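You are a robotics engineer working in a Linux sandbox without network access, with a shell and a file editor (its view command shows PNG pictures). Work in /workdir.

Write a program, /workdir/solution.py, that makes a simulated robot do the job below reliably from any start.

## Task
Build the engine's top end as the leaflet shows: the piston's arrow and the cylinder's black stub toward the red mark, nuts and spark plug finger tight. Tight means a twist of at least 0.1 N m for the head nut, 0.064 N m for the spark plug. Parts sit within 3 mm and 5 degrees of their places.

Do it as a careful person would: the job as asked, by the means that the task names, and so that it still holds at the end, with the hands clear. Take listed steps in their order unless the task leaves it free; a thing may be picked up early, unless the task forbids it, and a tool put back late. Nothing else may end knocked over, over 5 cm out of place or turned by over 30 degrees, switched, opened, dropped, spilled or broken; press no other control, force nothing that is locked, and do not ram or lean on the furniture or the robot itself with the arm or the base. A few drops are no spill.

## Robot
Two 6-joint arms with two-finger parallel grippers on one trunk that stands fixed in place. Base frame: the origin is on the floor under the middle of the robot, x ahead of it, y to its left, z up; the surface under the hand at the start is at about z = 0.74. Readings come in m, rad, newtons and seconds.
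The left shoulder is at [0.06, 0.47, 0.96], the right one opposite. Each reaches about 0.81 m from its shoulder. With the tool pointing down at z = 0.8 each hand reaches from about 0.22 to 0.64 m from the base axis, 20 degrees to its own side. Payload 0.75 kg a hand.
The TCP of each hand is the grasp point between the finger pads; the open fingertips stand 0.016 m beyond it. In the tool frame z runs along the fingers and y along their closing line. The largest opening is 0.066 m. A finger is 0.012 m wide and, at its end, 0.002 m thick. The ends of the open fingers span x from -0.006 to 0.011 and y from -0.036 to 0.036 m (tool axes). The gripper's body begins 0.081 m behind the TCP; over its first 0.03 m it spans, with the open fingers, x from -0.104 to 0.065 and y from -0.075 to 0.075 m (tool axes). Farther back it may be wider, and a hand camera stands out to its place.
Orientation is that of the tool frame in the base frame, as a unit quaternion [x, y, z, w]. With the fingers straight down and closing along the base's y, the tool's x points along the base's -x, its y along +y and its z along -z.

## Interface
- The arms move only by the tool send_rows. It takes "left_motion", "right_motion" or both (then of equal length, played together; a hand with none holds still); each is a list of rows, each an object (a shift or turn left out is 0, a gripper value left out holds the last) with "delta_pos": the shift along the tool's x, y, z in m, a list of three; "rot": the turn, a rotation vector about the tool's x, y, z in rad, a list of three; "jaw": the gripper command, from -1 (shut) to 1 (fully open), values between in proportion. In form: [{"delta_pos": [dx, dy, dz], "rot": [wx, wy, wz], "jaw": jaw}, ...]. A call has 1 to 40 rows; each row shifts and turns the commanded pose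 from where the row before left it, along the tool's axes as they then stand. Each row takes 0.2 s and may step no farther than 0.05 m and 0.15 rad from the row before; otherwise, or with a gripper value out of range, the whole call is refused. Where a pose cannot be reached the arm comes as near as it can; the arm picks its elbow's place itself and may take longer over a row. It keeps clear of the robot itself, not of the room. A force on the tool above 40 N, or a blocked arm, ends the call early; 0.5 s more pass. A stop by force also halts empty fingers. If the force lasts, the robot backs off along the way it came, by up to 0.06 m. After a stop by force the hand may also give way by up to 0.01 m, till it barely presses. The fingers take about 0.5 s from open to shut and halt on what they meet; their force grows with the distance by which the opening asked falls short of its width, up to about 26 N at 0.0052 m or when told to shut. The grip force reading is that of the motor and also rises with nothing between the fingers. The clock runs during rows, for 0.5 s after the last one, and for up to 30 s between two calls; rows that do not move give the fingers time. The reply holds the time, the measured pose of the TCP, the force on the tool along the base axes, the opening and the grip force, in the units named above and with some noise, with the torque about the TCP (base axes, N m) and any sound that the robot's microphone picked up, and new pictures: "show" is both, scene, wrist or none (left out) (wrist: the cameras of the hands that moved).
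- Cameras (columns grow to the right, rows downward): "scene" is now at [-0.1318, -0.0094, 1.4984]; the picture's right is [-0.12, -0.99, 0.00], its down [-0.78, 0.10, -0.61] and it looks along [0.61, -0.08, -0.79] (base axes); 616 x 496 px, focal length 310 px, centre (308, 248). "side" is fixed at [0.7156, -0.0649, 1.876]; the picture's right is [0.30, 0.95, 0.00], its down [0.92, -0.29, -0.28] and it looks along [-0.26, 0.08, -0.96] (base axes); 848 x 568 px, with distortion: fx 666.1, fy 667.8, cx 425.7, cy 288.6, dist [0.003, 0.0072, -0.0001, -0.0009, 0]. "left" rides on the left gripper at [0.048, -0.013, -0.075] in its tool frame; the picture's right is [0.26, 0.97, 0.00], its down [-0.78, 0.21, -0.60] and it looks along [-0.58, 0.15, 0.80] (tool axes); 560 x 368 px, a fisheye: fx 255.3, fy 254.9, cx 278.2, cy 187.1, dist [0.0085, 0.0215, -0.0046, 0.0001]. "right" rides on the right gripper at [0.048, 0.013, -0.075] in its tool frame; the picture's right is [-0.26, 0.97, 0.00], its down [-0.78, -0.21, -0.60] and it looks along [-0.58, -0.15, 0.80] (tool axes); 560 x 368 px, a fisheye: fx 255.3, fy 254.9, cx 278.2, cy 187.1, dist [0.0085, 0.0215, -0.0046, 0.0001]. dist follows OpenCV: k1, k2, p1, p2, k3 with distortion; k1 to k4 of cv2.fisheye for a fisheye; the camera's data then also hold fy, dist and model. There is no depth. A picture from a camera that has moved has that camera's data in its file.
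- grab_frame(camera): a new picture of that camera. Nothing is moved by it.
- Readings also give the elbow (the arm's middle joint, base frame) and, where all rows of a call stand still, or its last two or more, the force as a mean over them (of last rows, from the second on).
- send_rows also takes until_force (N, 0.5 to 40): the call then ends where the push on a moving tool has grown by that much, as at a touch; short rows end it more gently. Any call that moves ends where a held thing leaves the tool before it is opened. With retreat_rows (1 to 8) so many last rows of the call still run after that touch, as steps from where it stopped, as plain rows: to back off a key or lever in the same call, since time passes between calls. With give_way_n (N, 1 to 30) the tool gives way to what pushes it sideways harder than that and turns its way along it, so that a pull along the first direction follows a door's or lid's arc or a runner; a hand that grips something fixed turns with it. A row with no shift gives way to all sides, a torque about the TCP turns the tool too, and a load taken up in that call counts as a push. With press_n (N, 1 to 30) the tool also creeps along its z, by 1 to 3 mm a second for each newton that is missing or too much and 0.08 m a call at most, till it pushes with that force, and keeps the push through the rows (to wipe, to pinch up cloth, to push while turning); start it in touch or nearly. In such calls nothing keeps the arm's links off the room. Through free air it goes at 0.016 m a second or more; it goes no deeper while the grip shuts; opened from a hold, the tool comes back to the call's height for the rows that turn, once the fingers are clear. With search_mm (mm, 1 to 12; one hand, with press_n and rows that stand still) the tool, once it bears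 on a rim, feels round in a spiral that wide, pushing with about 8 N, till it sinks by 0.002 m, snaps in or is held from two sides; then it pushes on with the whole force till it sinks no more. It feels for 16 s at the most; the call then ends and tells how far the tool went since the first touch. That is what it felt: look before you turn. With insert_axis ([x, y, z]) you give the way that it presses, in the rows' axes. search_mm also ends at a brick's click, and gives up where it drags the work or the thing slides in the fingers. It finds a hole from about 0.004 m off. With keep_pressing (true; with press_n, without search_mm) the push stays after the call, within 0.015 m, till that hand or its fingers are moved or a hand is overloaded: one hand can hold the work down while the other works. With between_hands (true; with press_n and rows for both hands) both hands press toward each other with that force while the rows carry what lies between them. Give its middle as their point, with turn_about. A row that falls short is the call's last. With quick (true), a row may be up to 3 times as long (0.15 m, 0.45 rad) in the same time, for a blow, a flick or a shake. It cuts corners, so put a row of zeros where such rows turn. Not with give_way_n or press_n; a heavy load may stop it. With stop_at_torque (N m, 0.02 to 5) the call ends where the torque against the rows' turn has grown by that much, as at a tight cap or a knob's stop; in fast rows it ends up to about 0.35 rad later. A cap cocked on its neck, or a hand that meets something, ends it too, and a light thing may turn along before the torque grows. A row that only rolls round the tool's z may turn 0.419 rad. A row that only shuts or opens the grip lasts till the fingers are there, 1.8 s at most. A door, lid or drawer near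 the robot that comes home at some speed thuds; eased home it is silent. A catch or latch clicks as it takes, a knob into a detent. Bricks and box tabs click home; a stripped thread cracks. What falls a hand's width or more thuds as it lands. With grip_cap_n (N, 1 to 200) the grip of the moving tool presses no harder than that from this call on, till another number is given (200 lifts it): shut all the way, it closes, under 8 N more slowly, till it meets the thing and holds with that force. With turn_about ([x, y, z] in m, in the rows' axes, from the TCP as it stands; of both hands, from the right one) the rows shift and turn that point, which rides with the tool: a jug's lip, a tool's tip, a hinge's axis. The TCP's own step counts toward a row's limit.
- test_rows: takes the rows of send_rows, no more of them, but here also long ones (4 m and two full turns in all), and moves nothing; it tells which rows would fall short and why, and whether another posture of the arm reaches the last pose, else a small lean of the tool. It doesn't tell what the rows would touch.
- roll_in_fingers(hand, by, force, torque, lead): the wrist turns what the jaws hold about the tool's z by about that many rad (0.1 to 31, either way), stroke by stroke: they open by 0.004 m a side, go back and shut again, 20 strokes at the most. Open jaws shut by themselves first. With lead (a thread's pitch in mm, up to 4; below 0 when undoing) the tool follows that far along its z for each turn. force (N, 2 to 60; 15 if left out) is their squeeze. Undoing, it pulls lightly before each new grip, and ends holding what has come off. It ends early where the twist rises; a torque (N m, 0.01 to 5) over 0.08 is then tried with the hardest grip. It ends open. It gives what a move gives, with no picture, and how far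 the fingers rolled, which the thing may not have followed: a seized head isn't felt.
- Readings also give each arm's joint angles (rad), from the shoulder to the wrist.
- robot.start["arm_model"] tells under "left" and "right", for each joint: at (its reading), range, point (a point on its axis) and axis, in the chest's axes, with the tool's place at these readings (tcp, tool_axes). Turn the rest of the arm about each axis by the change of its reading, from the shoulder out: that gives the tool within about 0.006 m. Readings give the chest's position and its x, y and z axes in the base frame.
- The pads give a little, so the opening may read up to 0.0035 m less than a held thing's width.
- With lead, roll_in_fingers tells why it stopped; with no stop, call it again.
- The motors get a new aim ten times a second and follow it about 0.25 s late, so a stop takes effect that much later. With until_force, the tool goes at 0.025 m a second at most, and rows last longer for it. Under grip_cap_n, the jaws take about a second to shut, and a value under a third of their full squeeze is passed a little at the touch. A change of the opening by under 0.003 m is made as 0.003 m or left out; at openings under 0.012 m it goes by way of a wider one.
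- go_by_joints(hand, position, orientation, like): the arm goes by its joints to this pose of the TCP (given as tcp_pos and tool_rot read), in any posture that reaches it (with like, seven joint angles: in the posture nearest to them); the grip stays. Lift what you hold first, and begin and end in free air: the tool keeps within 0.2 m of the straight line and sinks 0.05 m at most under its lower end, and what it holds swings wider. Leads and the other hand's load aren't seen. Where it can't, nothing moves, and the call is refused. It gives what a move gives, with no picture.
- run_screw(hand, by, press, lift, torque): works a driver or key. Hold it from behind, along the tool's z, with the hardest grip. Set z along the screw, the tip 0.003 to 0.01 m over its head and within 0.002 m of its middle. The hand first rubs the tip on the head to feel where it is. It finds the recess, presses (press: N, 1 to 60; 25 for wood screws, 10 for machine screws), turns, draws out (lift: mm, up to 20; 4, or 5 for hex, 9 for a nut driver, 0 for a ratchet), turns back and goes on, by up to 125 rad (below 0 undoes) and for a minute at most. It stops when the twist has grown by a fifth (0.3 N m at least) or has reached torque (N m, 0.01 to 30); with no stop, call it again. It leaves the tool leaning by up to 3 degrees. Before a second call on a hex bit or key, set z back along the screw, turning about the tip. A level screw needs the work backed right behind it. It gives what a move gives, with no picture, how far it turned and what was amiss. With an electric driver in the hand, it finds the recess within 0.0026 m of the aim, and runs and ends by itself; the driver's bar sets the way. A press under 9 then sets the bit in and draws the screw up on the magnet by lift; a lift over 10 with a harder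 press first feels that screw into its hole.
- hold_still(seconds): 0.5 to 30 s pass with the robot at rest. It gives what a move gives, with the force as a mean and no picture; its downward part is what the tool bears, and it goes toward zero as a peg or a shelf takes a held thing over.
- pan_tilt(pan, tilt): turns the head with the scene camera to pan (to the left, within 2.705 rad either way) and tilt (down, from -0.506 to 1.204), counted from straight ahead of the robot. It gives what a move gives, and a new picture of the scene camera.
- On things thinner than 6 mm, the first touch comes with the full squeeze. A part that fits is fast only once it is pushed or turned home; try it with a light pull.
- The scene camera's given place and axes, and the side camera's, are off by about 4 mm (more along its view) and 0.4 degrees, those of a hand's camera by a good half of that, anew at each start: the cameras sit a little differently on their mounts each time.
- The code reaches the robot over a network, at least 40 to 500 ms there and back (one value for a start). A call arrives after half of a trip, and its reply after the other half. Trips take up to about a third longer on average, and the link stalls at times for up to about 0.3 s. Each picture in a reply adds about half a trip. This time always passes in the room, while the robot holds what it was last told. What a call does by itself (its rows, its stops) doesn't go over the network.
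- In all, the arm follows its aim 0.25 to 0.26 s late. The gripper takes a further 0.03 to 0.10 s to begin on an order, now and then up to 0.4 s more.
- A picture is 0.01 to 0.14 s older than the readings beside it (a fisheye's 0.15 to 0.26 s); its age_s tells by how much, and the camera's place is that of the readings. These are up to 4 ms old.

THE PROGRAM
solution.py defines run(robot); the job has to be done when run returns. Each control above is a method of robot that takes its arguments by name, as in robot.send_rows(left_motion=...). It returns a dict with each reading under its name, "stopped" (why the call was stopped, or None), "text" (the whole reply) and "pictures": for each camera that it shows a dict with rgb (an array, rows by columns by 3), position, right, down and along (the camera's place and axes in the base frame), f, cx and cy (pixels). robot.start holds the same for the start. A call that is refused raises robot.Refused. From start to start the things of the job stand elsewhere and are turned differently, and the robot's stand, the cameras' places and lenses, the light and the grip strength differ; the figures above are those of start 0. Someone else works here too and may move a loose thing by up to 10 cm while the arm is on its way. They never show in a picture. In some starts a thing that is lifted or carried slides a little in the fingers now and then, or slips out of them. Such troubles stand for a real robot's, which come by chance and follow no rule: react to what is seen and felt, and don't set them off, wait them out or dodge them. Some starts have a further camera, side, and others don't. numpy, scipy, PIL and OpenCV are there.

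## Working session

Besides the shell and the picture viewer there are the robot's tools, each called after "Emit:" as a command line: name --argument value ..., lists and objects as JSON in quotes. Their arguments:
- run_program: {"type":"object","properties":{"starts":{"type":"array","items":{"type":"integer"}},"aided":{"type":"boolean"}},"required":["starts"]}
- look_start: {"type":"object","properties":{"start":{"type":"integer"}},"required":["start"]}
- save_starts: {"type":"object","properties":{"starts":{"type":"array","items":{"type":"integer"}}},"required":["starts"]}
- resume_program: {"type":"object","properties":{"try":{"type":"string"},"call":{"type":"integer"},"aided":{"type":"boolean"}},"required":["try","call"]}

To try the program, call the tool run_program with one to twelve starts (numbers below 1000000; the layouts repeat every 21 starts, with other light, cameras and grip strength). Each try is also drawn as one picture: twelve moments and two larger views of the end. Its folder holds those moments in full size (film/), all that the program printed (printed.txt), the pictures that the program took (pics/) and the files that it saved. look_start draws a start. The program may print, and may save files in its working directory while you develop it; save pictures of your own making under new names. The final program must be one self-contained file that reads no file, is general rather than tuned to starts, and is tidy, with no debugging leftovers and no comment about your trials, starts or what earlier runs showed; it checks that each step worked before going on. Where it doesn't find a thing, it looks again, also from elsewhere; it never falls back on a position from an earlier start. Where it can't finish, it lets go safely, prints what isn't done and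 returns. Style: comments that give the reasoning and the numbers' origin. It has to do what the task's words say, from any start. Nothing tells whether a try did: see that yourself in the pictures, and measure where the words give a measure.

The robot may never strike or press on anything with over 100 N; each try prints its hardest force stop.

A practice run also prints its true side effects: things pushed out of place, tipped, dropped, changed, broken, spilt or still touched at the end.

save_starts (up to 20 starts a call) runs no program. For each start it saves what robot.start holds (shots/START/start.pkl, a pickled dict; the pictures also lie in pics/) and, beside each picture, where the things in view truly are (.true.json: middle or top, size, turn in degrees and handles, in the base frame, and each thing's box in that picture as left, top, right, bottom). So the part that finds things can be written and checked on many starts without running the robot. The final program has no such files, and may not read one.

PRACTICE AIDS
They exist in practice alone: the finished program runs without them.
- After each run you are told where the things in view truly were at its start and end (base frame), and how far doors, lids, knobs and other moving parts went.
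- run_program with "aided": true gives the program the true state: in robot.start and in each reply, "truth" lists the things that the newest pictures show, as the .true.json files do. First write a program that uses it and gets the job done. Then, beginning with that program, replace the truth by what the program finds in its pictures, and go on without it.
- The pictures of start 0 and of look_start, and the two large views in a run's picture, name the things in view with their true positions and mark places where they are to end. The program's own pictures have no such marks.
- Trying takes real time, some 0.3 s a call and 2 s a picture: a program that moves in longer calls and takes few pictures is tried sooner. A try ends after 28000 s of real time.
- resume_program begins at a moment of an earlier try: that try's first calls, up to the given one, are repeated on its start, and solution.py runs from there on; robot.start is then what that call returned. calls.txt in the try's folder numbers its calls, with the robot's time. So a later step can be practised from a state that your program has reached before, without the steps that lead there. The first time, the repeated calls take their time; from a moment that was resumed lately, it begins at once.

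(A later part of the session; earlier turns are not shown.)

```bash
cd /workdir; wc -l src/* dev/*; cat src/a_geom.py src/b_shape.py
```

```text
    125 src/a_geom.py
    121 src/b_shape.py
    234 src/c_view.py
    215 src/d_parts.py
     76 src/e_arm.py
     83 src/f_belief.py
    140 src/g_motion.py
    271 src/h_rig.py
     98 src/j_spot.py
    133 src/k_find.py
    209 src/m_handle.py
    327 src/p_job.py
     59 dev/base.py
      6 dev/build.sh
     35 dev/cam.py
   1759 dev/campose.pkl
     18 dev/closeups.py
     12 dev/col.py
     37 dev/det.py
     17 dev/det2.py
      8 dev/detsum.py
     86 dev/eng.pkl
      0 dev/engines.json
     11 dev/fing0.py
     36 dev/fing1.py
     31 dev/fing2.py
     45 dev/fing3.py
     36 dev/fit_eng.py
     61 dev/fit_parts.py
     14 dev/fithead.py
     32 dev/fitmodel.py
     33 dev/fitnut.py
     31 dev/fitplug.py
      9 dev/fr.py
      8 dev/fr2.py
    106 dev/harness.py
     23 dev/kin.py
     39 dev/kinerr.py
     39 dev/m_resp.py
     44 dev/main.py
     15 dev/mont.py
     35 dev/ov.py
     19 dev/plan.py
     15 dev/rect.py
     12 dev/sends.py
      0 dev/src_014
      0 dev/src_old
     10 dev/summ.py
     33 dev/t1.py
      7 dev/t2.py
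     17 dev/tau.py
     13 dev/tau2.py
     10 dev/tau3.py
     14 dev/top.py
      6 dev/v.py
     43 dev/xlib.py
   4916 total
from functools import lru_cache

import cv2
import numpy as np
from scipy.sparse.csgraph import dijkstra
from scipy.spatial.transform import Rotation

MM = 1e-3
DEG = np.pi / 180
X, Y, Z = np.eye(3)


# ----------------------------------------------------------------------------------------------
# Poses are 4 x 4 matrices.  A small change of pose is a six-vector (shift, turn) in the pose's
# own axes, and the doubt about a pose is the covariance of such a vector.
# ----------------------------------------------------------------------------------------------

def turn(v):
    return Rotation.from_rotvec(v).as_matrix()


def turn_of(R):
    return Rotation.from_matrix(R).as_rotvec()


def skew(v):
    return np.array([[0, -v[2], v[1]], [v[2], 0, -v[0]], [-v[1], v[0], 0]])


def about(axis, angle):
    """The turn by an angle, or the turns by many, about a unit axis."""
    angle, K = np.asarray(angle, float)[..., None, None], skew(axis)
    return np.eye(3) + np.sin(angle) * K + (1 - np.cos(angle)) * (K @ K)


def rx(angle):
    return about(X, angle)


def ry(angle):
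    return about(Y, angle)


def rz(angle):
    return about(Z, angle)


def pose(p=(0, 0, 0), R=np.eye(3)):
    T = np.zeros(np.broadcast_shapes(np.shape(p)[:-1], R.shape[:-2]) + (4, 4))
    T[..., :3, :3], T[..., :3, 3], T[..., 3, 3] = R, p, 1
    return T


def inv(T):
    back = T[..., :3, :3].swapaxes(-1, -2)
    return pose(-(back @ T[..., :3, 3:])[..., 0], back)


def carry(T, points):
    if T.ndim == 2:
        return np.asarray(points) @ T[:3, :3].T + T[:3, 3]
    return points @ T[:, :3, :3].swapaxes(1, 2) + T[:, None, :3, 3]


def shifted(T, by):
    return pose(T[..., :3, 3] + by, T[..., :3, :3])


def nudged(T, change):
    return T @ pose(change[:3], turn(change[3:]))


def change_between(A, B):
    D = inv(A) @ B
    return np.r_[D[:3, 3], turn_of(D[:3, :3])]


def adjoint(T):
    """Takes a small change given in the axes of T to the axes in which T itself is given."""
    A = np.zeros((6, 6))
    A[:3, :3] = A[3:, 3:] = T[:3, :3]
    A[:3, 3:] = skew(T[:3, 3]) @ T[:3, :3]
    return A


def doubt(mm, deg):
    return np.diag(np.r_[np.ones(3) * mm * MM, np.ones(3) * deg * DEG] ** 2)


def doubt_at(cov, T):
    """The doubt that a pose passes on to the frame T which rides on it."""
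    A = adjoint(inv(T))
    return A @ cov @ A.T


def between(A, B, share):
    """The pose that lies this share of the way from A to B."""
    step = turn_of(A[:3, :3].T @ B[:3, :3])
    return pose(A[:3, 3] + share * (B[:3, 3] - A[:3, 3]), A[:3, :3] @ turn(share * step))


def unit(v):
    return v / (np.linalg.norm(v, axis=-1, keepdims=True) + 1e-12)


def norm(v):
    return float(np.linalg.norm(v))


def angle_between(a, b):
    return float(np.arccos(np.clip(unit(a) @ unit(b), -1, 1)))


def wrap(a, period=2 * np.pi):
    return (a + period / 2) % period - period / 2


def heading(v):
    return float(np.arctan2(v[1], v[0]))


def swing(a, b):
    """The least turn that takes direction a to direction b."""
    return turn(unit(np.cross(a, b)) * angle_between(a, b))


# ----------------------------------------------------------------------------------------------
# Shapes: unions of convex prisms, with lines drawn on their faces.  Sizes are given in mm.
# ----------------------------------------------------------------------------------------------

def ring(d, n=40, at=(0, 0), phase=0.0):
    a = phase + np.arange(n) * 2 * np.pi / n
    return np.c_[np.cos(a), np.sin(a)] * d / 2 + at


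def hexagon(flats):
    """Corners on the x axis, so two of the flats face along y."""
    return ring(flats / np.cos(np.pi / 6), 6)


def box(lx, ly, r=0.0, at=(0, 0)):
    signs = np.array([[1, 1], [-1, 1], [-1, -1], [1, -1]])
    arcs = []
    for k, s in enumerate(signs):
        a = (k + np.linspace(0, 1, 7 if r else 1)) * np.pi / 2
        arcs.append(s * [lx / 2 - r, ly / 2 - r] + r * np.c_[np.cos(a), np.sin(a)])
    return np.vstack(arcs) + at


ALONG_X = pose(R=ry(np.pi / 2))
ALONG_Y = pose(R=rx(-np.pi / 2))


class Shape:
    """Holds points along all edges, each with its direction and the normals of its two faces."""

    def __init__(self):
        self.pieces, self.solids = [], []

    def _line(self, a, b, face_a, face_b, frame, solid, smooth=False, dark=0):
        n = max(1, round(norm(b - a) / 0.7))
        R = frame[:3, :3]
        points = (a + (b - a) * ((np.arange(n) + 0.5) / n)[:, None]) @ R.T + frame[:3, 3]
        same = np.r_[R @ (b - a) / n * MM, R @ face_a, R @ face_b, solid, smooth, dark]
        self.pieces.append(np.c_[points * MM, np.tile(same, (n, 1))])

    def block(self, low, top, frame=np.eye(4), edges='tbs', dark=0):
        """A convex solid between two loops of corners.  `edges` names those to look for: top,
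        bottom, sides, and with 'o' only where they are the solid's outline."""
        middle = np.vstack([low, top]).mean(0)

        def outward(normals, anchors):
            return unit(normals) * np.sign((normals * (anchors - middle)).sum(-1, keepdims=True))

        sides = outward(np.cross(np.roll(low, -1, 0) - low, top - low), low)
        caps = [outward(np.cross(v, np.roll(v, -1, 0)).sum(0), v[0]) for v in (top, low)]
        me = len(self.solids)
        for level, cap, letter in zip((top, low), caps, 'tb'):
            if letter in edges:
                for a, b, side in zip(level, np.roll(level, -1, 0), sides):
                    self._line(a, b, cap, side, frame, me, 'o' in edges, dark * (letter == 't'))
        if 's' in edges:
            for a, b, left, right in zip(low, top, np.roll(sides, 1, 0), sides):
                self._line(a, b, left, right, frame, me, 'o' in edges or left @ right > 0.8)
        few = slice(None, None, len(low) // 12 if len(low) > 30 else 1)
        normals = np.vstack([sides[few], *caps]) @ frame[:3, :3].T
        anchors = carry(frame, np.vstack([low[few], top[:1], low[:1]])) * MM
        corners = carry(frame, np.vstack([low[few], top[few]])) * MM
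        self.solids.append((normals, (normals * anchors).sum(1), corners))
        return self

    def prism(self, outline, z0, z1, frame=np.eye(4), edges='tbs', taper=1.0, dark=0):
        """An outline drawn out from z0 to z1; `taper` scales its top end."""
        middle = outline.mean(0)
        low = np.c_[outline, np.full(len(outline), z0)]
        top = np.c_[middle + (outline - middle) * taper, np.full(len(outline), z1)]
        return self.block(low, top, frame, edges, dark)

    def mark(self, outline, z, frame=np.eye(4), dark=1):
        """A hole's rim or a drawing on the last prism; dark: 1 if darker inside, -1 if lighter."""
        points = np.c_[outline, np.full(len(outline), z)]
        for a, b in zip(points, np.roll(points, -1, 0)):
            self._line(a, b, Z, Z, frame, len(self.solids) - 1, dark=dark)
        return self

    def ribs(self, outline, heights):
        """Lines round the last prism; they run together from above, so they count as facing down."""
        for a, b in zip(outline, np.roll(outline, -1, 0)):
            face = 0.8 * unit(np.cross(np.r_[b - a, 0], Z)) - 0.6 * Z
            for z in heights:
                self._line(np.r_[a, z], np.r_[b, z], face, face, np.eye(4), len(self.solids) - 1)
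        return self

    def done(self):
        rows = np.vstack([np.zeros((0, 15)), *self.pieces])
        self.point, self.step = rows[:, 0:3], rows[:, 3:6]
        self.face_a, self.face_b = rows[:, 6:9], rows[:, 9:12]
        self.solid, self.smooth, self.dark = rows[:, 12].astype(int), rows[:, 13] > 0, rows[:, 14]
        self.corners = np.vstack([c for _, _, c in self.solids])
        self.low, self.high = self.corners.min(0), self.corners.max(0)
        self.middle, self.radius = (self.low + self.high) / 2, norm(self.high - self.low) / 2
        return self

    def hides(self, eye, points, grow, own=None):
        """Which points lie behind or in the shape (grown by `grow`), seen from `eye`."""
        hidden = np.zeros(len(points), bool)
        rays = points - eye
        for k, (normals, offsets, _) in enumerate(self.solids):
            rate = rays @ normals.T
            rate[np.abs(rate) < 1e-12] = 1e-12
            t = (offsets + grow - normals @ eye) / rate
            enter = np.where(rate < 0, t, 0.0).max(1)
            leave = np.where(rate > 0, t, 1.0).min(1)
            hit = (enter < leave) & (enter > 0)         # a camera isn't hidden by its own housing
            hidden |= hit if own is None else hit & (own != k)
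        return hidden

    def distance(self, points, limit):
        """Distance of points from the shape, up to a limit.  It comes out too small beside the
        shape's edges, which errs to safety."""
        found = np.full(len(points), limit)
        for normals, offsets, corners in self.solids:
            near = np.flatnonzero(((points > corners.min(0) - limit)
                                   & (points < corners.max(0) + limit)).all(1))
            found[near] = np.minimum(found[near], (points[near] @ normals.T - offsets).max(1))
        return foundwc: dev/src_014: Is a directory
wc: dev/src_old: Is a directory
```

```bash
cd /workdir; cat src/c_view.py src/d_parts.py
```

```text
# ----------------------------------------------------------------------------------------------
# Pictures, and the fitting of a shape's edges to them.  Poses here are in the camera's frame.
# ----------------------------------------------------------------------------------------------

EDGE_CONTRAST = 5.0     # grey levels per pixel at which an edge counts half; grain stays below 2
DIRECTIONS = 8


def sample(image, uv):
    uv = uv.astype(np.float32)
    flat = uv.reshape(-1, uv.shape[-2], 2)
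    out = cv2.remap(image, flat[..., 0], flat[..., 1], cv2.INTER_LINEAR)
    return out.reshape(uv.shape[:-1] + image.shape[2:])


def grown(mask, pixels):
    return cv2.dilate(mask.astype(np.uint8), np.ones((2 * pixels + 1,) * 2)) > 0


class View:
    def __init__(self, picture):
        self.rgb = np.asarray(picture['rgb'], np.uint8)
        u, _, vt = np.linalg.svd(np.array([picture[k] for k in ('right', 'down', 'along')]).T)
        self.told = pose(picture['position'], u @ vt)
        self.T = self.told
        self.f = np.array([picture['f'], picture.get('fy', picture['f'])], float)
        self.c = np.array([picture['cx'], picture['cy']], float) - 0.5
        self.fisheye = picture.get('model') == 'fisheye'
        self.k = np.asarray(picture['dist'], float)[:4] if self.fisheye else np.zeros(4)
        self.height, self.width = self.rgb.shape[:2]
        self.soft = cv2.GaussianBlur(self.rgb.astype(np.float32), (0, 0), 0.6)
        # Brass is as bright as the table but holds less blue, so yellowness is a fourth channel.
        green, blue = self.soft[..., 1], self.soft[..., 2]
        self.yellow = (green - blue) / (green + blue + 30)
        channels = np.dstack([self.soft, 300 * cv2.GaussianBlur(self.yellow, (0, 0), 0.5)]) * 1.1
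        self.gx = cv2.Scharr(channels, -1, 1, 0, scale=1 / 32)
        self.gy = cv2.Scharr(channels, -1, 0, 1, scale=1 / 32)
        self.clear = np.zeros((self.height, self.width), np.uint8)
        self.clear[3:-3, 3:-3] = 1
        if self.fisheye:
            # The lens blacks out the corners, from about 1.1 rad off its axis.
            v, u = np.mgrid[:self.height, :self.width]
            self.clear[np.hypot(u - self.c[0], v - self.c[1]) > 1.06 * self.f[0]] = 0
        self.covers = []
        self._maps = {}

    def _bend(self, angle):
        a2, k = angle * angle, self.k
        return 1 + a2 * (k[0] + a2 * (k[1] + a2 * (k[2] + a2 * k[3])))

    def pixel(self, points):
        if not self.fisheye:
            return points[..., :2] / np.maximum(points[..., 2:], 1e-3) * self.f + self.c
        r = np.hypot(points[..., 0], points[..., 1]) + 1e-12
        angle = np.minimum(np.arctan2(r, points[..., 2]), 1.6)
        return points[..., :2] * (angle * self._bend(angle) / r)[..., None] * self.f + self.c

    def ray(self, uv):
        xy = (np.asarray(uv, float) - self.c) / self.f
        if not self.fisheye:
            return unit(np.concatenate([xy, np.ones_like(xy[..., :1])], -1))
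        r = np.linalg.norm(xy, axis=-1, keepdims=True) + 1e-12
        angle = r
        for _ in range(6):
            angle = r / self._bend(angle)
        return np.concatenate([xy * np.sin(angle) / r, np.cos(angle)], -1)

    def project(self, points):
        """Pixels of points of the base frame."""
        return self.pixel(carry(inv(self.T), points))

    def on_level(self, uv, z):
        """Where the rays of these pixels meet the height z."""
        rays = self.ray(uv) @ self.T[:3, :3].T
        reach = (z - self.T[2, 3]) / np.minimum(rays[..., 2], -1e-3)
        return self.T[:3, 3] + rays * reach[..., None]

    def shows(self, uv):
        u = np.clip(np.rint(uv[..., 0]).astype(int), 0, self.width - 1)
        v = np.clip(np.rint(uv[..., 1]).astype(int), 0, self.height - 1)
        return self.clear[v, u] > 0

    def covered(self, covers, margin, level=-1.0):
        """The pixels within a margin of these shapes, as far as they stand above a height."""
        v, u = np.mgrid[1.5:self.height:4, 1.5:self.width:4]
        ends = carry(inv(self.T), self.on_level(np.c_[u.ravel(), v.ravel()], level))
        mask = np.zeros(u.size, np.uint8)
        for shape, T in covers:
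            middle = carry(T, shape.middle)
            near = (unit(ends) @ middle) ** 2 > middle @ middle - shape.radius ** 2
            mask[near] |= shape.hides(inv(T)[:3, 3], carry(inv(T), ends[near]), 0.0)
        return grown(cv2.resize(mask.reshape(u.shape), (self.width, self.height),
                                interpolation=cv2.INTER_NEAREST), margin)

    def outline(self, shape, T):
        """The pixels that a small shape fills."""
        mask = np.zeros((self.height, self.width), np.uint8)
        for _, _, corners in shape.solids:
            cv2.fillConvexPoly(mask, cv2.convexHull(np.rint(self.pixel(carry(T, corners))).astype(np.int32)), 1)
        return mask > 0

    def blank(self, mask):
        self.clear[mask] = 0

    def keep_covers_near(self, middle, radius):
        """Forgets the covers that can't hide anything of this ball."""
        def near(shape, T):
            centre = carry(T, shape.middle)
            share = np.clip(centre @ middle / (middle @ middle), 0, 1)
            return norm(centre - share * middle) < shape.radius + radius * share + 0.01
        self.covers = [cover for cover in self.covers if near(*cover)]

    def edges(self, shape, T, spacing=3.0):
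        """The shape's edge points in sight: their numbers, pixels and normals in the picture."""
        eye = inv(T)[:3, 3]
        to_eye = unit(eye - shape.point)
        a, b = (to_eye * shape.face_a).sum(1), (to_eye * shape.face_b).sum(1)
        i = np.flatnonzero(np.where(shape.smooth, a * b < 0, np.maximum(a, b) > 0.08))
        uv = self.pixel(carry(T, shape.point[i]))
        along = self.pixel(carry(T, shape.point[i] + shape.step[i])) - uv
        length = np.linalg.norm(along, axis=1)
        keep = (np.diff(np.cumsum(length) // spacing, prepend=-1) > 0) & self.shows(uv)
        i, uv, along = i[keep], uv[keep], unit(along[keep])
        keep = ~shape.hides(eye, shape.point[i], -0.15 * MM, shape.solid[i])
        for other, where in self.covers:
            back = inv(where)
            keep &= ~other.hides(back[:3, 3], carry(back @ T, shape.point[i]), 0.0)
        # An outline runs anticlockwise, so on a face in sight this normal points out of it.
        return i[keep], uv[keep], np.c_[-along[keep, 1], along[keep, 0]]

    def strength(self, uv, normal, dark):
        """How strong an edge with this normal is at these pixels (one row for each normal)."""
        gx, gy = sample(self.gx, uv), sample(self.gy, uv)
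        nx, ny = normal[:, 0, None, None], normal[:, 1, None, None]
        across, along = gx * nx + gy * ny, gy * nx - gx * ny
        power = np.sqrt((across ** 2).mean(-1)) - 0.7 * np.sqrt((along ** 2).mean(-1))
        wrong_way = across[..., :3].sum(-1) * dark[:, None] < 0
        return np.maximum(power, 0) * np.where(wrong_way, 0.25, 1.0)

    def direction_maps(self, spread):
        """For each of eight normals: how good an edge lies within `spread` pixels (0 to 1)."""
        if spread not in self._maps:
            xx, yy = (self.gx ** 2).mean(2), (self.gy ** 2).mean(2)
            xy = (self.gx * self.gy).mean(2)
            maps = []
            for a in np.arange(DIRECTIONS) * np.pi / DIRECTIONS:
                c, s = np.cos(a), np.sin(a)
                across = np.maximum(c * c * xx + 2 * c * s * xy + s * s * yy, 0)
                power = np.sqrt(across) - 1.2 * np.sqrt(np.maximum(xx + yy - across, 0))
                power = np.maximum(power, 0) ** 2
                good = (power / (power + EDGE_CONTRAST ** 2)).astype(np.float32)
                if spread:
                    good = cv2.dilate(good, np.ones((2 * spread + 1,) * 2, np.uint8))
                good = cv2.GaussianBlur(good, (0, 0), 0.5 + spread / 2)
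                maps.append(np.where(self.clear > 0, good, 0.25))
            self._maps[spread] = np.array(maps, np.float32)
        return self._maps[spread]

    def scan(self, shape, guesses, reach, spread=1, points=160):
        """Slides each guessed pose over the picture by up to `reach` pixels; the best come first."""
        maps = self.direction_maps(spread)
        line = np.arange(-(reach // (spread + 1)), reach // (spread + 1) + 1) * (spread + 1)
        du, dv = (g.ravel().astype(int) for g in np.meshgrid(line, line))
        found = []
        for T in guesses:
            _, uv, normal = self.edges(shape, T, 2.0)
            if len(uv) < 8:
                continue
            few = slice(None, None, len(uv) // points + 1)
            uv, normal = np.rint(uv[few]).astype(int), normal[few]
            k = np.rint(np.arctan2(normal[:, 1], normal[:, 0]) / np.pi * DIRECTIONS).astype(int)
            score = maps[(k % DIRECTIONS)[:, None], np.clip(uv[:, 1:] + dv, 0, self.height - 1),
                         np.clip(uv[:, :1] + du, 0, self.width - 1)].mean(0)
            best = np.argmax(score)
            middle = uv.mean(0)
            R = swing(self.ray(middle), self.ray(middle + [du[best], dv[best]]))
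            found.append((float(score[best]), pose(R=R) @ T))
        return sorted(found, key=lambda f: -f[0])

    def match(self, shape, T, width, spacing=3.0):
        """For each edge point: where, along its normal, the picture's edge lies, and how surely.

        All edges within three widths are weighed by contrast and nearness, against a constant
        that stands for "no edge here"; so clutter and hidden stretches pull little.
        """
        i, uv, normal = self.edges(shape, T, spacing)
        if len(i) < 6:
            return None
        offsets = np.arange(-np.ceil(3 * width + 1), np.ceil(3 * width + 1) + 0.1, 1.0)
        grid = uv[:, None] + normal[:, None] * offsets[:, None]
        g = self.strength(grid, normal, shape.dark[i]) * self.shows(grid)
        before, peak, after = g[:, :-2], g[:, 1:-1], g[:, 2:]
        is_peak = (peak > before) & (peak >= after)
        at = offsets[1:-1] + 0.5 * (before - after) / np.minimum(before - 2 * peak + after, -1e-6)
        at = np.where(is_peak, at, 0.0)
        good = is_peak * peak ** 2 / (peak ** 2 + EDGE_CONTRAST ** 2)
        weight = good * np.exp(-0.5 * (at / width) ** 2)
        total = weight.sum(1)
        return i, normal, (weight * at).sum(1) / (total + 1e-9), total / (total + 0.15), total

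    def slopes(self, points, normal, T):
        """How far edge points move along their normals for each of the six changes of T."""
        q = carry(T, points)
        uv = self.pixel(q)
        J = np.stack([((self.pixel(q + 1e-5 * axis) - uv) * normal).sum(1) * 1e5
                      for axis in T[:3, :3].T], 1)
        return np.c_[J, np.cross(points, J)]

    def fit(self, shape, T, cov, prior=None, width=3.0):
        """Draws the pose T onto the picture's edges, held by `cov` to `prior` (or to T)."""
        prior = T if prior is None else prior
        hold = np.linalg.inv(cov)
        widths = [w for w in (5.0, 4.0, 3.0, 2.3, 1.7, 1.3, 1.0) if w <= width] + [0.8] * 3
        for w in widths:
            found = self.match(shape, T, w)
            if found is None:
                return Fit(prior, cov, 0.0, 0)
            i, normal, miss, weight, total = found
            J = self.slopes(shape.point[i], normal, T)
            # Neighbours along an edge share their error, so each counts as good to a pixel only.
            info = J.T @ (J * weight[:, None]) / max(w, 1.0) ** 2
            pull = J.T @ (weight * miss) / max(w, 1.0) ** 2
            T = nudged(T, np.linalg.solve(info + hold, pull + hold @ change_between(T, prior)))
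        return Fit(T, np.linalg.inv(info + hold), float(np.minimum(total, 1).mean()), len(i))


class Fit:
    """A fitted pose with its doubt; `score` is the share of its `count` edge points that match."""

    def __init__(self, T, cov, score, count):
        self.T, self.cov, self.score, self.count = T, cov, score, count
        self.surprise, self.good = 0.0, False


# ----------------------------------------------------------------------------------------------
# The work.  All sizes were measured in the hands' pictures, in mm.  The engine's frame stands on
# the table under the middle of its plate, with x toward the red mark.  A part's frame is that
# which it has on the engine, with the origin in the middle of its underside.
# ----------------------------------------------------------------------------------------------

TABLE = 0.74
PLATE, BOARD = 8.0, 10.0                    # thickness of the engine's plate and of a parts board
DECK, EYE, STUD_TOP = 92.2, 125.3, 172.8    # heights of the deck, the rod's eye and the studs' ends
STUDS = [(26.0 * a, 20.5 * b) for a in (1, -1) for b in (1, -1)]
SHEET = 1.2                                 # thickness of a gasket
HEAD_TOP, BOSS = 15.2, 21.6                 # heights of the head's top face and of the plug's seat
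PLUG_THREAD = 10.4                          # length of the plug's thread
PIN_HOLE = 16.0                             # height of the pin's hole in the piston
OUTLINE = box(80, 58, 6.6)                  # shared by the deck, the gaskets, cylinder and head
UNDER = pose(R=rx(np.pi))
DOWN = np.diag([-1.0, 1, -1])               # the tool with its fingers down, closing along y


def pierced(shape, z, hole, dark):
    for stud in STUDS:
        shape.mark(ring(hole, 24, stud), z, dark=dark)
    return shape


def engine_shape():
    s = Shape().prism(box(190, 140), 0, PLATE, edges='tbo', dark=1)
    s.mark(np.array([[61.7, -22.9], [91, 0], [61.7, 22.9]]), 8.2, dark=0)
    for a, b in np.sign(STUDS):
        s.mark(ring(16.5, 24, (83 * a, 58 * b)), 9.3, dark=-1)
    for a, b in np.sign(STUDS):
        s.prism(ring(12, 12, (83 * a, 58 * b)), PLATE, 15, edges='')
    s.prism(box(104, 46), PLATE, 22, edges='')
    s.prism(ring(80, 12), -29, 29, pose((0, 0, 48)) @ ALONG_Y, edges='')
    s.prism(ring(30, 12), -39, 39, pose((0, 0, 48)) @ ALONG_Y, edges='')
    s.prism(ring(13, 12), -54, 54, pose((0, 0, 48)) @ ALONG_Y, edges='')
    s.prism(box(80.4, 58.3, 6.8), 45, DECK, edges='t', dark=-1).mark(ring(36.3), DECK)
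    for stud in STUDS:
        s.prism(ring(7.2, 32, stud), DECK, STUD_TOP - 2, edges='s')
        s.prism(ring(7.2, 32, stud), STUD_TOP - 2, STUD_TOP, edges='tso', taper=0.65)
    eye = pose((0, 0, EYE)) @ ALONG_Y
    s.prism(ring(17.2), -6, 6, eye).mark(ring(11.3), 6, eye, 0).mark(ring(11.3), 6, eye @ UNDER, 0)
    return s.prism(box(10.2, 5.8), DECK, EYE - 8, edges='s').done()


def gasket_shape(bore):
    s = Shape().prism(OUTLINE, 0, SHEET, edges='t').mark(ring(bore), SHEET, dark=0)
    return pierced(s, SHEET, 8.8, 0).done()


def piston_shape():
    s = Shape().prism(ring(35.4), 0, 31.6, edges='bs')
    for side in (ALONG_Y, inv(ALONG_Y)):
        s.mark(ring(10.4, 24), 17.3, pose((0, 0, PIN_HOLE)) @ side)
    s.prism(ring(35.4), 31.6, 34, edges='tbs', taper=0.92)
    arrow = [(13, 0), (1.7, 8), (1.7, 2.5), (-11.4, 2.5), (-11.4, -2.5), (1.7, -2.5), (1.7, -8)]
    return s.mark(np.array(arrow), 34).done()


def pin_shape():
    """Unlike the other parts it has its origin in its middle, and its axis along x."""
    s = Shape().prism(ring(9.9, 32), -14.4, 14.4, ALONG_X, edges='s')
    for end in (ALONG_X, inv(ALONG_X)):
        s.prism(ring(9.9, 32), 14.4, 16, end, edges='tbso', taper=0.66).mark(ring(5.3, 24), 16, end)
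    return s.done()


def cylinder_shape():
    s = pierced(Shape().prism(OUTLINE, 0, 54).mark(ring(35.5), 54), 54, 8.4, 1)
    return s.prism(ring(21, 24), 40, 50, pose((0, 0, 20.5)) @ ALONG_X, edges='ts').done()


def head_shape():
    s = Shape().prism(OUTLINE, 0, HEAD_TOP).ribs(OUTLINE, (2.8, 6, 9, 12.4))
    pierced(s, HEAD_TOP, 8.8, 1).prism(ring(22.3), HEAD_TOP, BOSS).mark(ring(11), BOSS)
    for x in (-26, 26):
        for y in (-6.9, 0, 6.9):
            s.prism(box(25.5, 1.1, at=(x, y)), HEAD_TOP, BOSS, edges='tso')
    return s.done()


def nut_shape():
    s = Shape().prism(ring(16.6, 32), 0, 1, edges='bso').mark(ring(7.8, 24), 0, UNDER)
    s.prism(ring(16.6, 32), 1, 3.2, edges='', taper=0.78).prism(hexagon(12.8), 2.9, 15.4)
    return s.prism(hexagon(12.8), 15.4, 16, edges='', taper=0.87).mark(hexagon(7.5), 16).done()


def plug_shape():
    s = Shape().prism(ring(9.3, 24), 0, PLUG_THREAD, edges='bs')
    s.prism(ring(14.6, 24), PLUG_THREAD, 15.6, edges='bs').prism(hexagon(16), 15.6, 26.8)
    s.prism(ring(12.6, 24), 26.8, 42, edges='s', taper=0.93).prism(ring(10.8, 24), 42, 52.4, edges='ts')
    return s.prism(ring(3.9, 24), 52.4, 62, edges='tso').done()


def board_shape(pin_rest):
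    """A parts board with the two blocks under its gasket, and the pin's rest or the plug's ring."""
    s = Shape().prism(box(230, 210), 0, BOARD, edges='t')
    for x in (-90, -30):
        s.prism(box(12, 36, at=(x, -55)), BOARD, 22, edges='')
    if pin_rest:
        return s.prism(box(16, 18.5, at=(60, -52)), BOARD, 23.5, edges='').done()
    return s.prism(ring(22, 12, (60, 55)), BOARD, 26, edges='').done()


def leaflet_shape():
    """An A3 sheet that leans back on a prop; x runs backward from the middle of its foot."""
    side = np.array([(-10, 0), (130, 275), (200, 0)])
    s = Shape().block(*(np.insert(side, 1, y, axis=1) for y in (-215, 215)), edges='')
    return s.mark(box(297, 420, at=(148.5, 0)), 0.3, pose(R=ry(-63 * DEG)), dark=-1).done()


ENGINE, PIN_BOARD, PLUG_BOARD, LEAFLET = engine_shape(), board_shape(True), board_shape(False), leaflet_shape()


# The hand, in the tool's frame.  The fingers' inner faces lean, so that they pinch at their tips.
FINGER = np.array([[8.39, 16.46], [-1.54, 16.13], [-25.8, -51], [19.7, -41]])       # x and z
KNUCKLE = np.array([[19, -37], [-26, -45], [-28.5, -52], [-19, -80], [18, -80], [26, -52]])
TIP = np.array([3.4, 0, 16.3]) * MM
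FULL_OPENING = 0.066


def finger_faces(z):
    """How far a finger's inner and outer face stand off the half opening, at this z."""
    return -0.035 + 0.101 * (17 - z), 1.42 + 0.446 * (17 - z)


@lru_cache(maxsize=32)
def hand_shape(opening_mm):
    s = Shape()
    for side in (-1, 1):
        for outline, faces, edges in ((FINGER, finger_faces(FINGER[:, 1]), 'tbso'),
                                      (KNUCKLE, np.outer([6.5, 26], np.ones(6)), '')):
            s.block(*(np.c_[outline[:, 0], side * (opening_mm / 2 + y), outline[:, 1]]
                      for y in faces), edges=edges)
    s.prism(box(56, 150), -112, -81, edges='').prism(box(60, 64), -225, -112, edges='')
    s.prism(box(76, 46, at=(-66, 0)), -135, -81, edges='')
    return s.prism(box(30, 50, at=(50, 0)), -115, -81, edges='').done()


def hand_balls():
    """Balls (x, y, z, radius, finger) that fill the hand; finger is -1 or 1, and 0 for its body."""
    balls = []
    for z in (16, 14, 11.5, 8.5, 5, 1, -4, -10, -17, -25, -34):
        inner, outer = finger_faces(z)
        x0, x1 = (np.interp(-z, -FINGER[k, 1], FINGER[k, 0]) for k in ([1, 2], [0, 3]))
        r = (outer - inner) / 2
        row = [(x, inner + r, min(z, 16.3 - r), r) for x in np.linspace(x0 + r, x1 - r, 4 if z > 0 else 3)]
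        row += [(x, inner, z, 0) for x in (x0, x1)]
        balls += [(x, side * y, z, r, side) for x, y, z, r in row for side in (-1, 1)]
    balls += [(x, side * 16, z, 12, side) for x in (-16, 0, 15) for z in (-49, -68) for side in (-1, 1)]
    balls += [(x, y, -97, 17, 0) for x in (-12, 12) for y in (-60, -36, -12, 12, 36, 60)]
    balls += [(x, y, -100, 19, 0) for x in (-87, -66) for y in (-8, 8)]
    balls += [(-80, 0, -120, 22, 0), (-45, 0, -118, 16, 0), (42, 0, -108, 16, 0)]
    balls += [(53, y, -84, 14, 0) for y in (-13, 13)]
    balls += [(0, 0, z, 36, 0) for z in (-138, -168, -200)]
    return np.array(balls, float) * [MM, MM, MM, MM, 1]


HAND_BALLS = hand_balls()


def grips(points, azimuths, pitches, bite, width, cost=0.0):
    """Grips in a part's frame: fingers down on a point, pitched about their closing line, then
    turned about the part's z.  The fingertips go `bite` mm beyond the point."""
    pad = pose(bite * MM * Z - TIP)
    return [(pose(np.array(point) * MM, rz(a * DEG) @ ry(-p * DEG) @ DOWN) @ pad, width * MM, cost)
            for point in points for a in azimuths for p in pitches]


class Kind:
    """What is known of a kind of part: its shape and colour, the turns that leave it the same, the
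    ways it may lie, the force in N to hold it with, and its grips (tool pose, width between the
    fingers, and how poor a grip it is)."""

    def __init__(self, name, shape, colour, turns, rests, squeeze, *grips):
        self.name, self.shape, self.colour, self.squeeze = name, shape, colour, squeeze
        self.turns, self.rests = pose(R=turns), pose(R=np.vstack(rests)) @ pose(-shape.middle)
        self.grips, self.widths, self.costs = map(np.array, zip(*sum(grips, [])))
        self.openings = np.minimum(self.widths + 0.014, FULL_OPENING)
        points = np.vstack([shape.corners, shape.point])
        self.skin = points[np.unique(np.rint(points / 0.012), axis=0, return_index=True)[1]]


def spun(step, span=360):
    return rz(np.arange(0, span, step) * DEG)


def lying(rolls):
    """On its side, with these turns about its own axis, and pointing any way."""
    return np.vstack(spun(12)[:, None] @ ry(np.pi / 2) @ rolls)


PITCHES, ALL_PITCHES = range(-35, 56, 5), range(-130, 131, 10)
SHEET_GRIPS = [grips([(x, 0, SHEET / 2)], (0, 180), PITCHES, 4, 58, (x / 20) ** 2) for x in (-24, -12, 0, 12, 24)]
BASE_GASKET = Kind('base gasket', gasket_shape(37.8), 'green', spun(180), [spun(6, 180)], 10, *SHEET_GRIPS)
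HEAD_GASKET = Kind('head gasket', gasket_shape(36.5), 'copper', spun(180), [spun(6, 180)], 10, *SHEET_GRIPS)
PISTON = Kind('piston', piston_shape(), 'grey', spun(360), [spun(12), lying(spun(90))], 200,
              grips([(0, 0, 28.5)], range(0, 360, 10), range(-20, 66, 5), 2.5, 35.4))
PIN = Kind('pin', pin_shape(), 'grey', np.vstack(spun(180)[:, None] @ rx(np.arange(0, 360, 15) * DEG)),
           [spun(10, 180)], 200, grips([(-11, 0, 0), (11, 0, 0)], (0, 180), range(-35, 66, 5), 2.5, 10))
CYLINDER = Kind('cylinder', cylinder_shape(), 'grey', spun(360), [spun(6)], 200,
                grips([(0, 0, 45)], (0, 180), PITCHES, 10, 58),
                grips([(-28.9, 0, 47), (28.9, 0, 47)], (90, 270), PITCHES, 4, 22.2, 3.0))
HEAD = Kind('head', head_shape(), 'grey', spun(180), [spun(6, 180)], 200,
            *(grips([(x, 0, 11)], (0, 180), PITCHES, 3, 58, (x / 10) ** 2) for x in (-10, 0, 10)),
            grips([(0, 0, 20.5)], (-40, -25, 25, 40, 140, 155, 205, 220), PITCHES, 0, 22.2, 3.0))
NUT = Kind('nut', nut_shape(), 'brass', spun(60), [spun(10, 60), lying(spun(60, 60)), spun(15, 60) @ rx(np.pi)], 200,
           grips([(0, 0, 11)], range(0, 360, 60), ALL_PITCHES, 2, 13),
           grips([(0, 0, 10)], range(30, 360, 60), ALL_PITCHES, 2, 15, 2.0))
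PLUG = Kind('plug', plug_shape(), 'grey', spun(60), [lying(spun(30, 60))], 200,
            grips([(0, 0, 22)], range(0, 360, 60), ALL_PITCHES, 2.5, 16),
            grips([(0, 0, 22)], range(30, 360, 60), ALL_PITCHES, 2.5, 18.5, 2.0))
# The large ones come first, so that no small part is seen in a large one's details.
PARTS = [CYLINDER, HEAD, BASE_GASKET, HEAD_GASKET, PISTON, PLUG, PIN] + [NUT] * len(STUDS)
```

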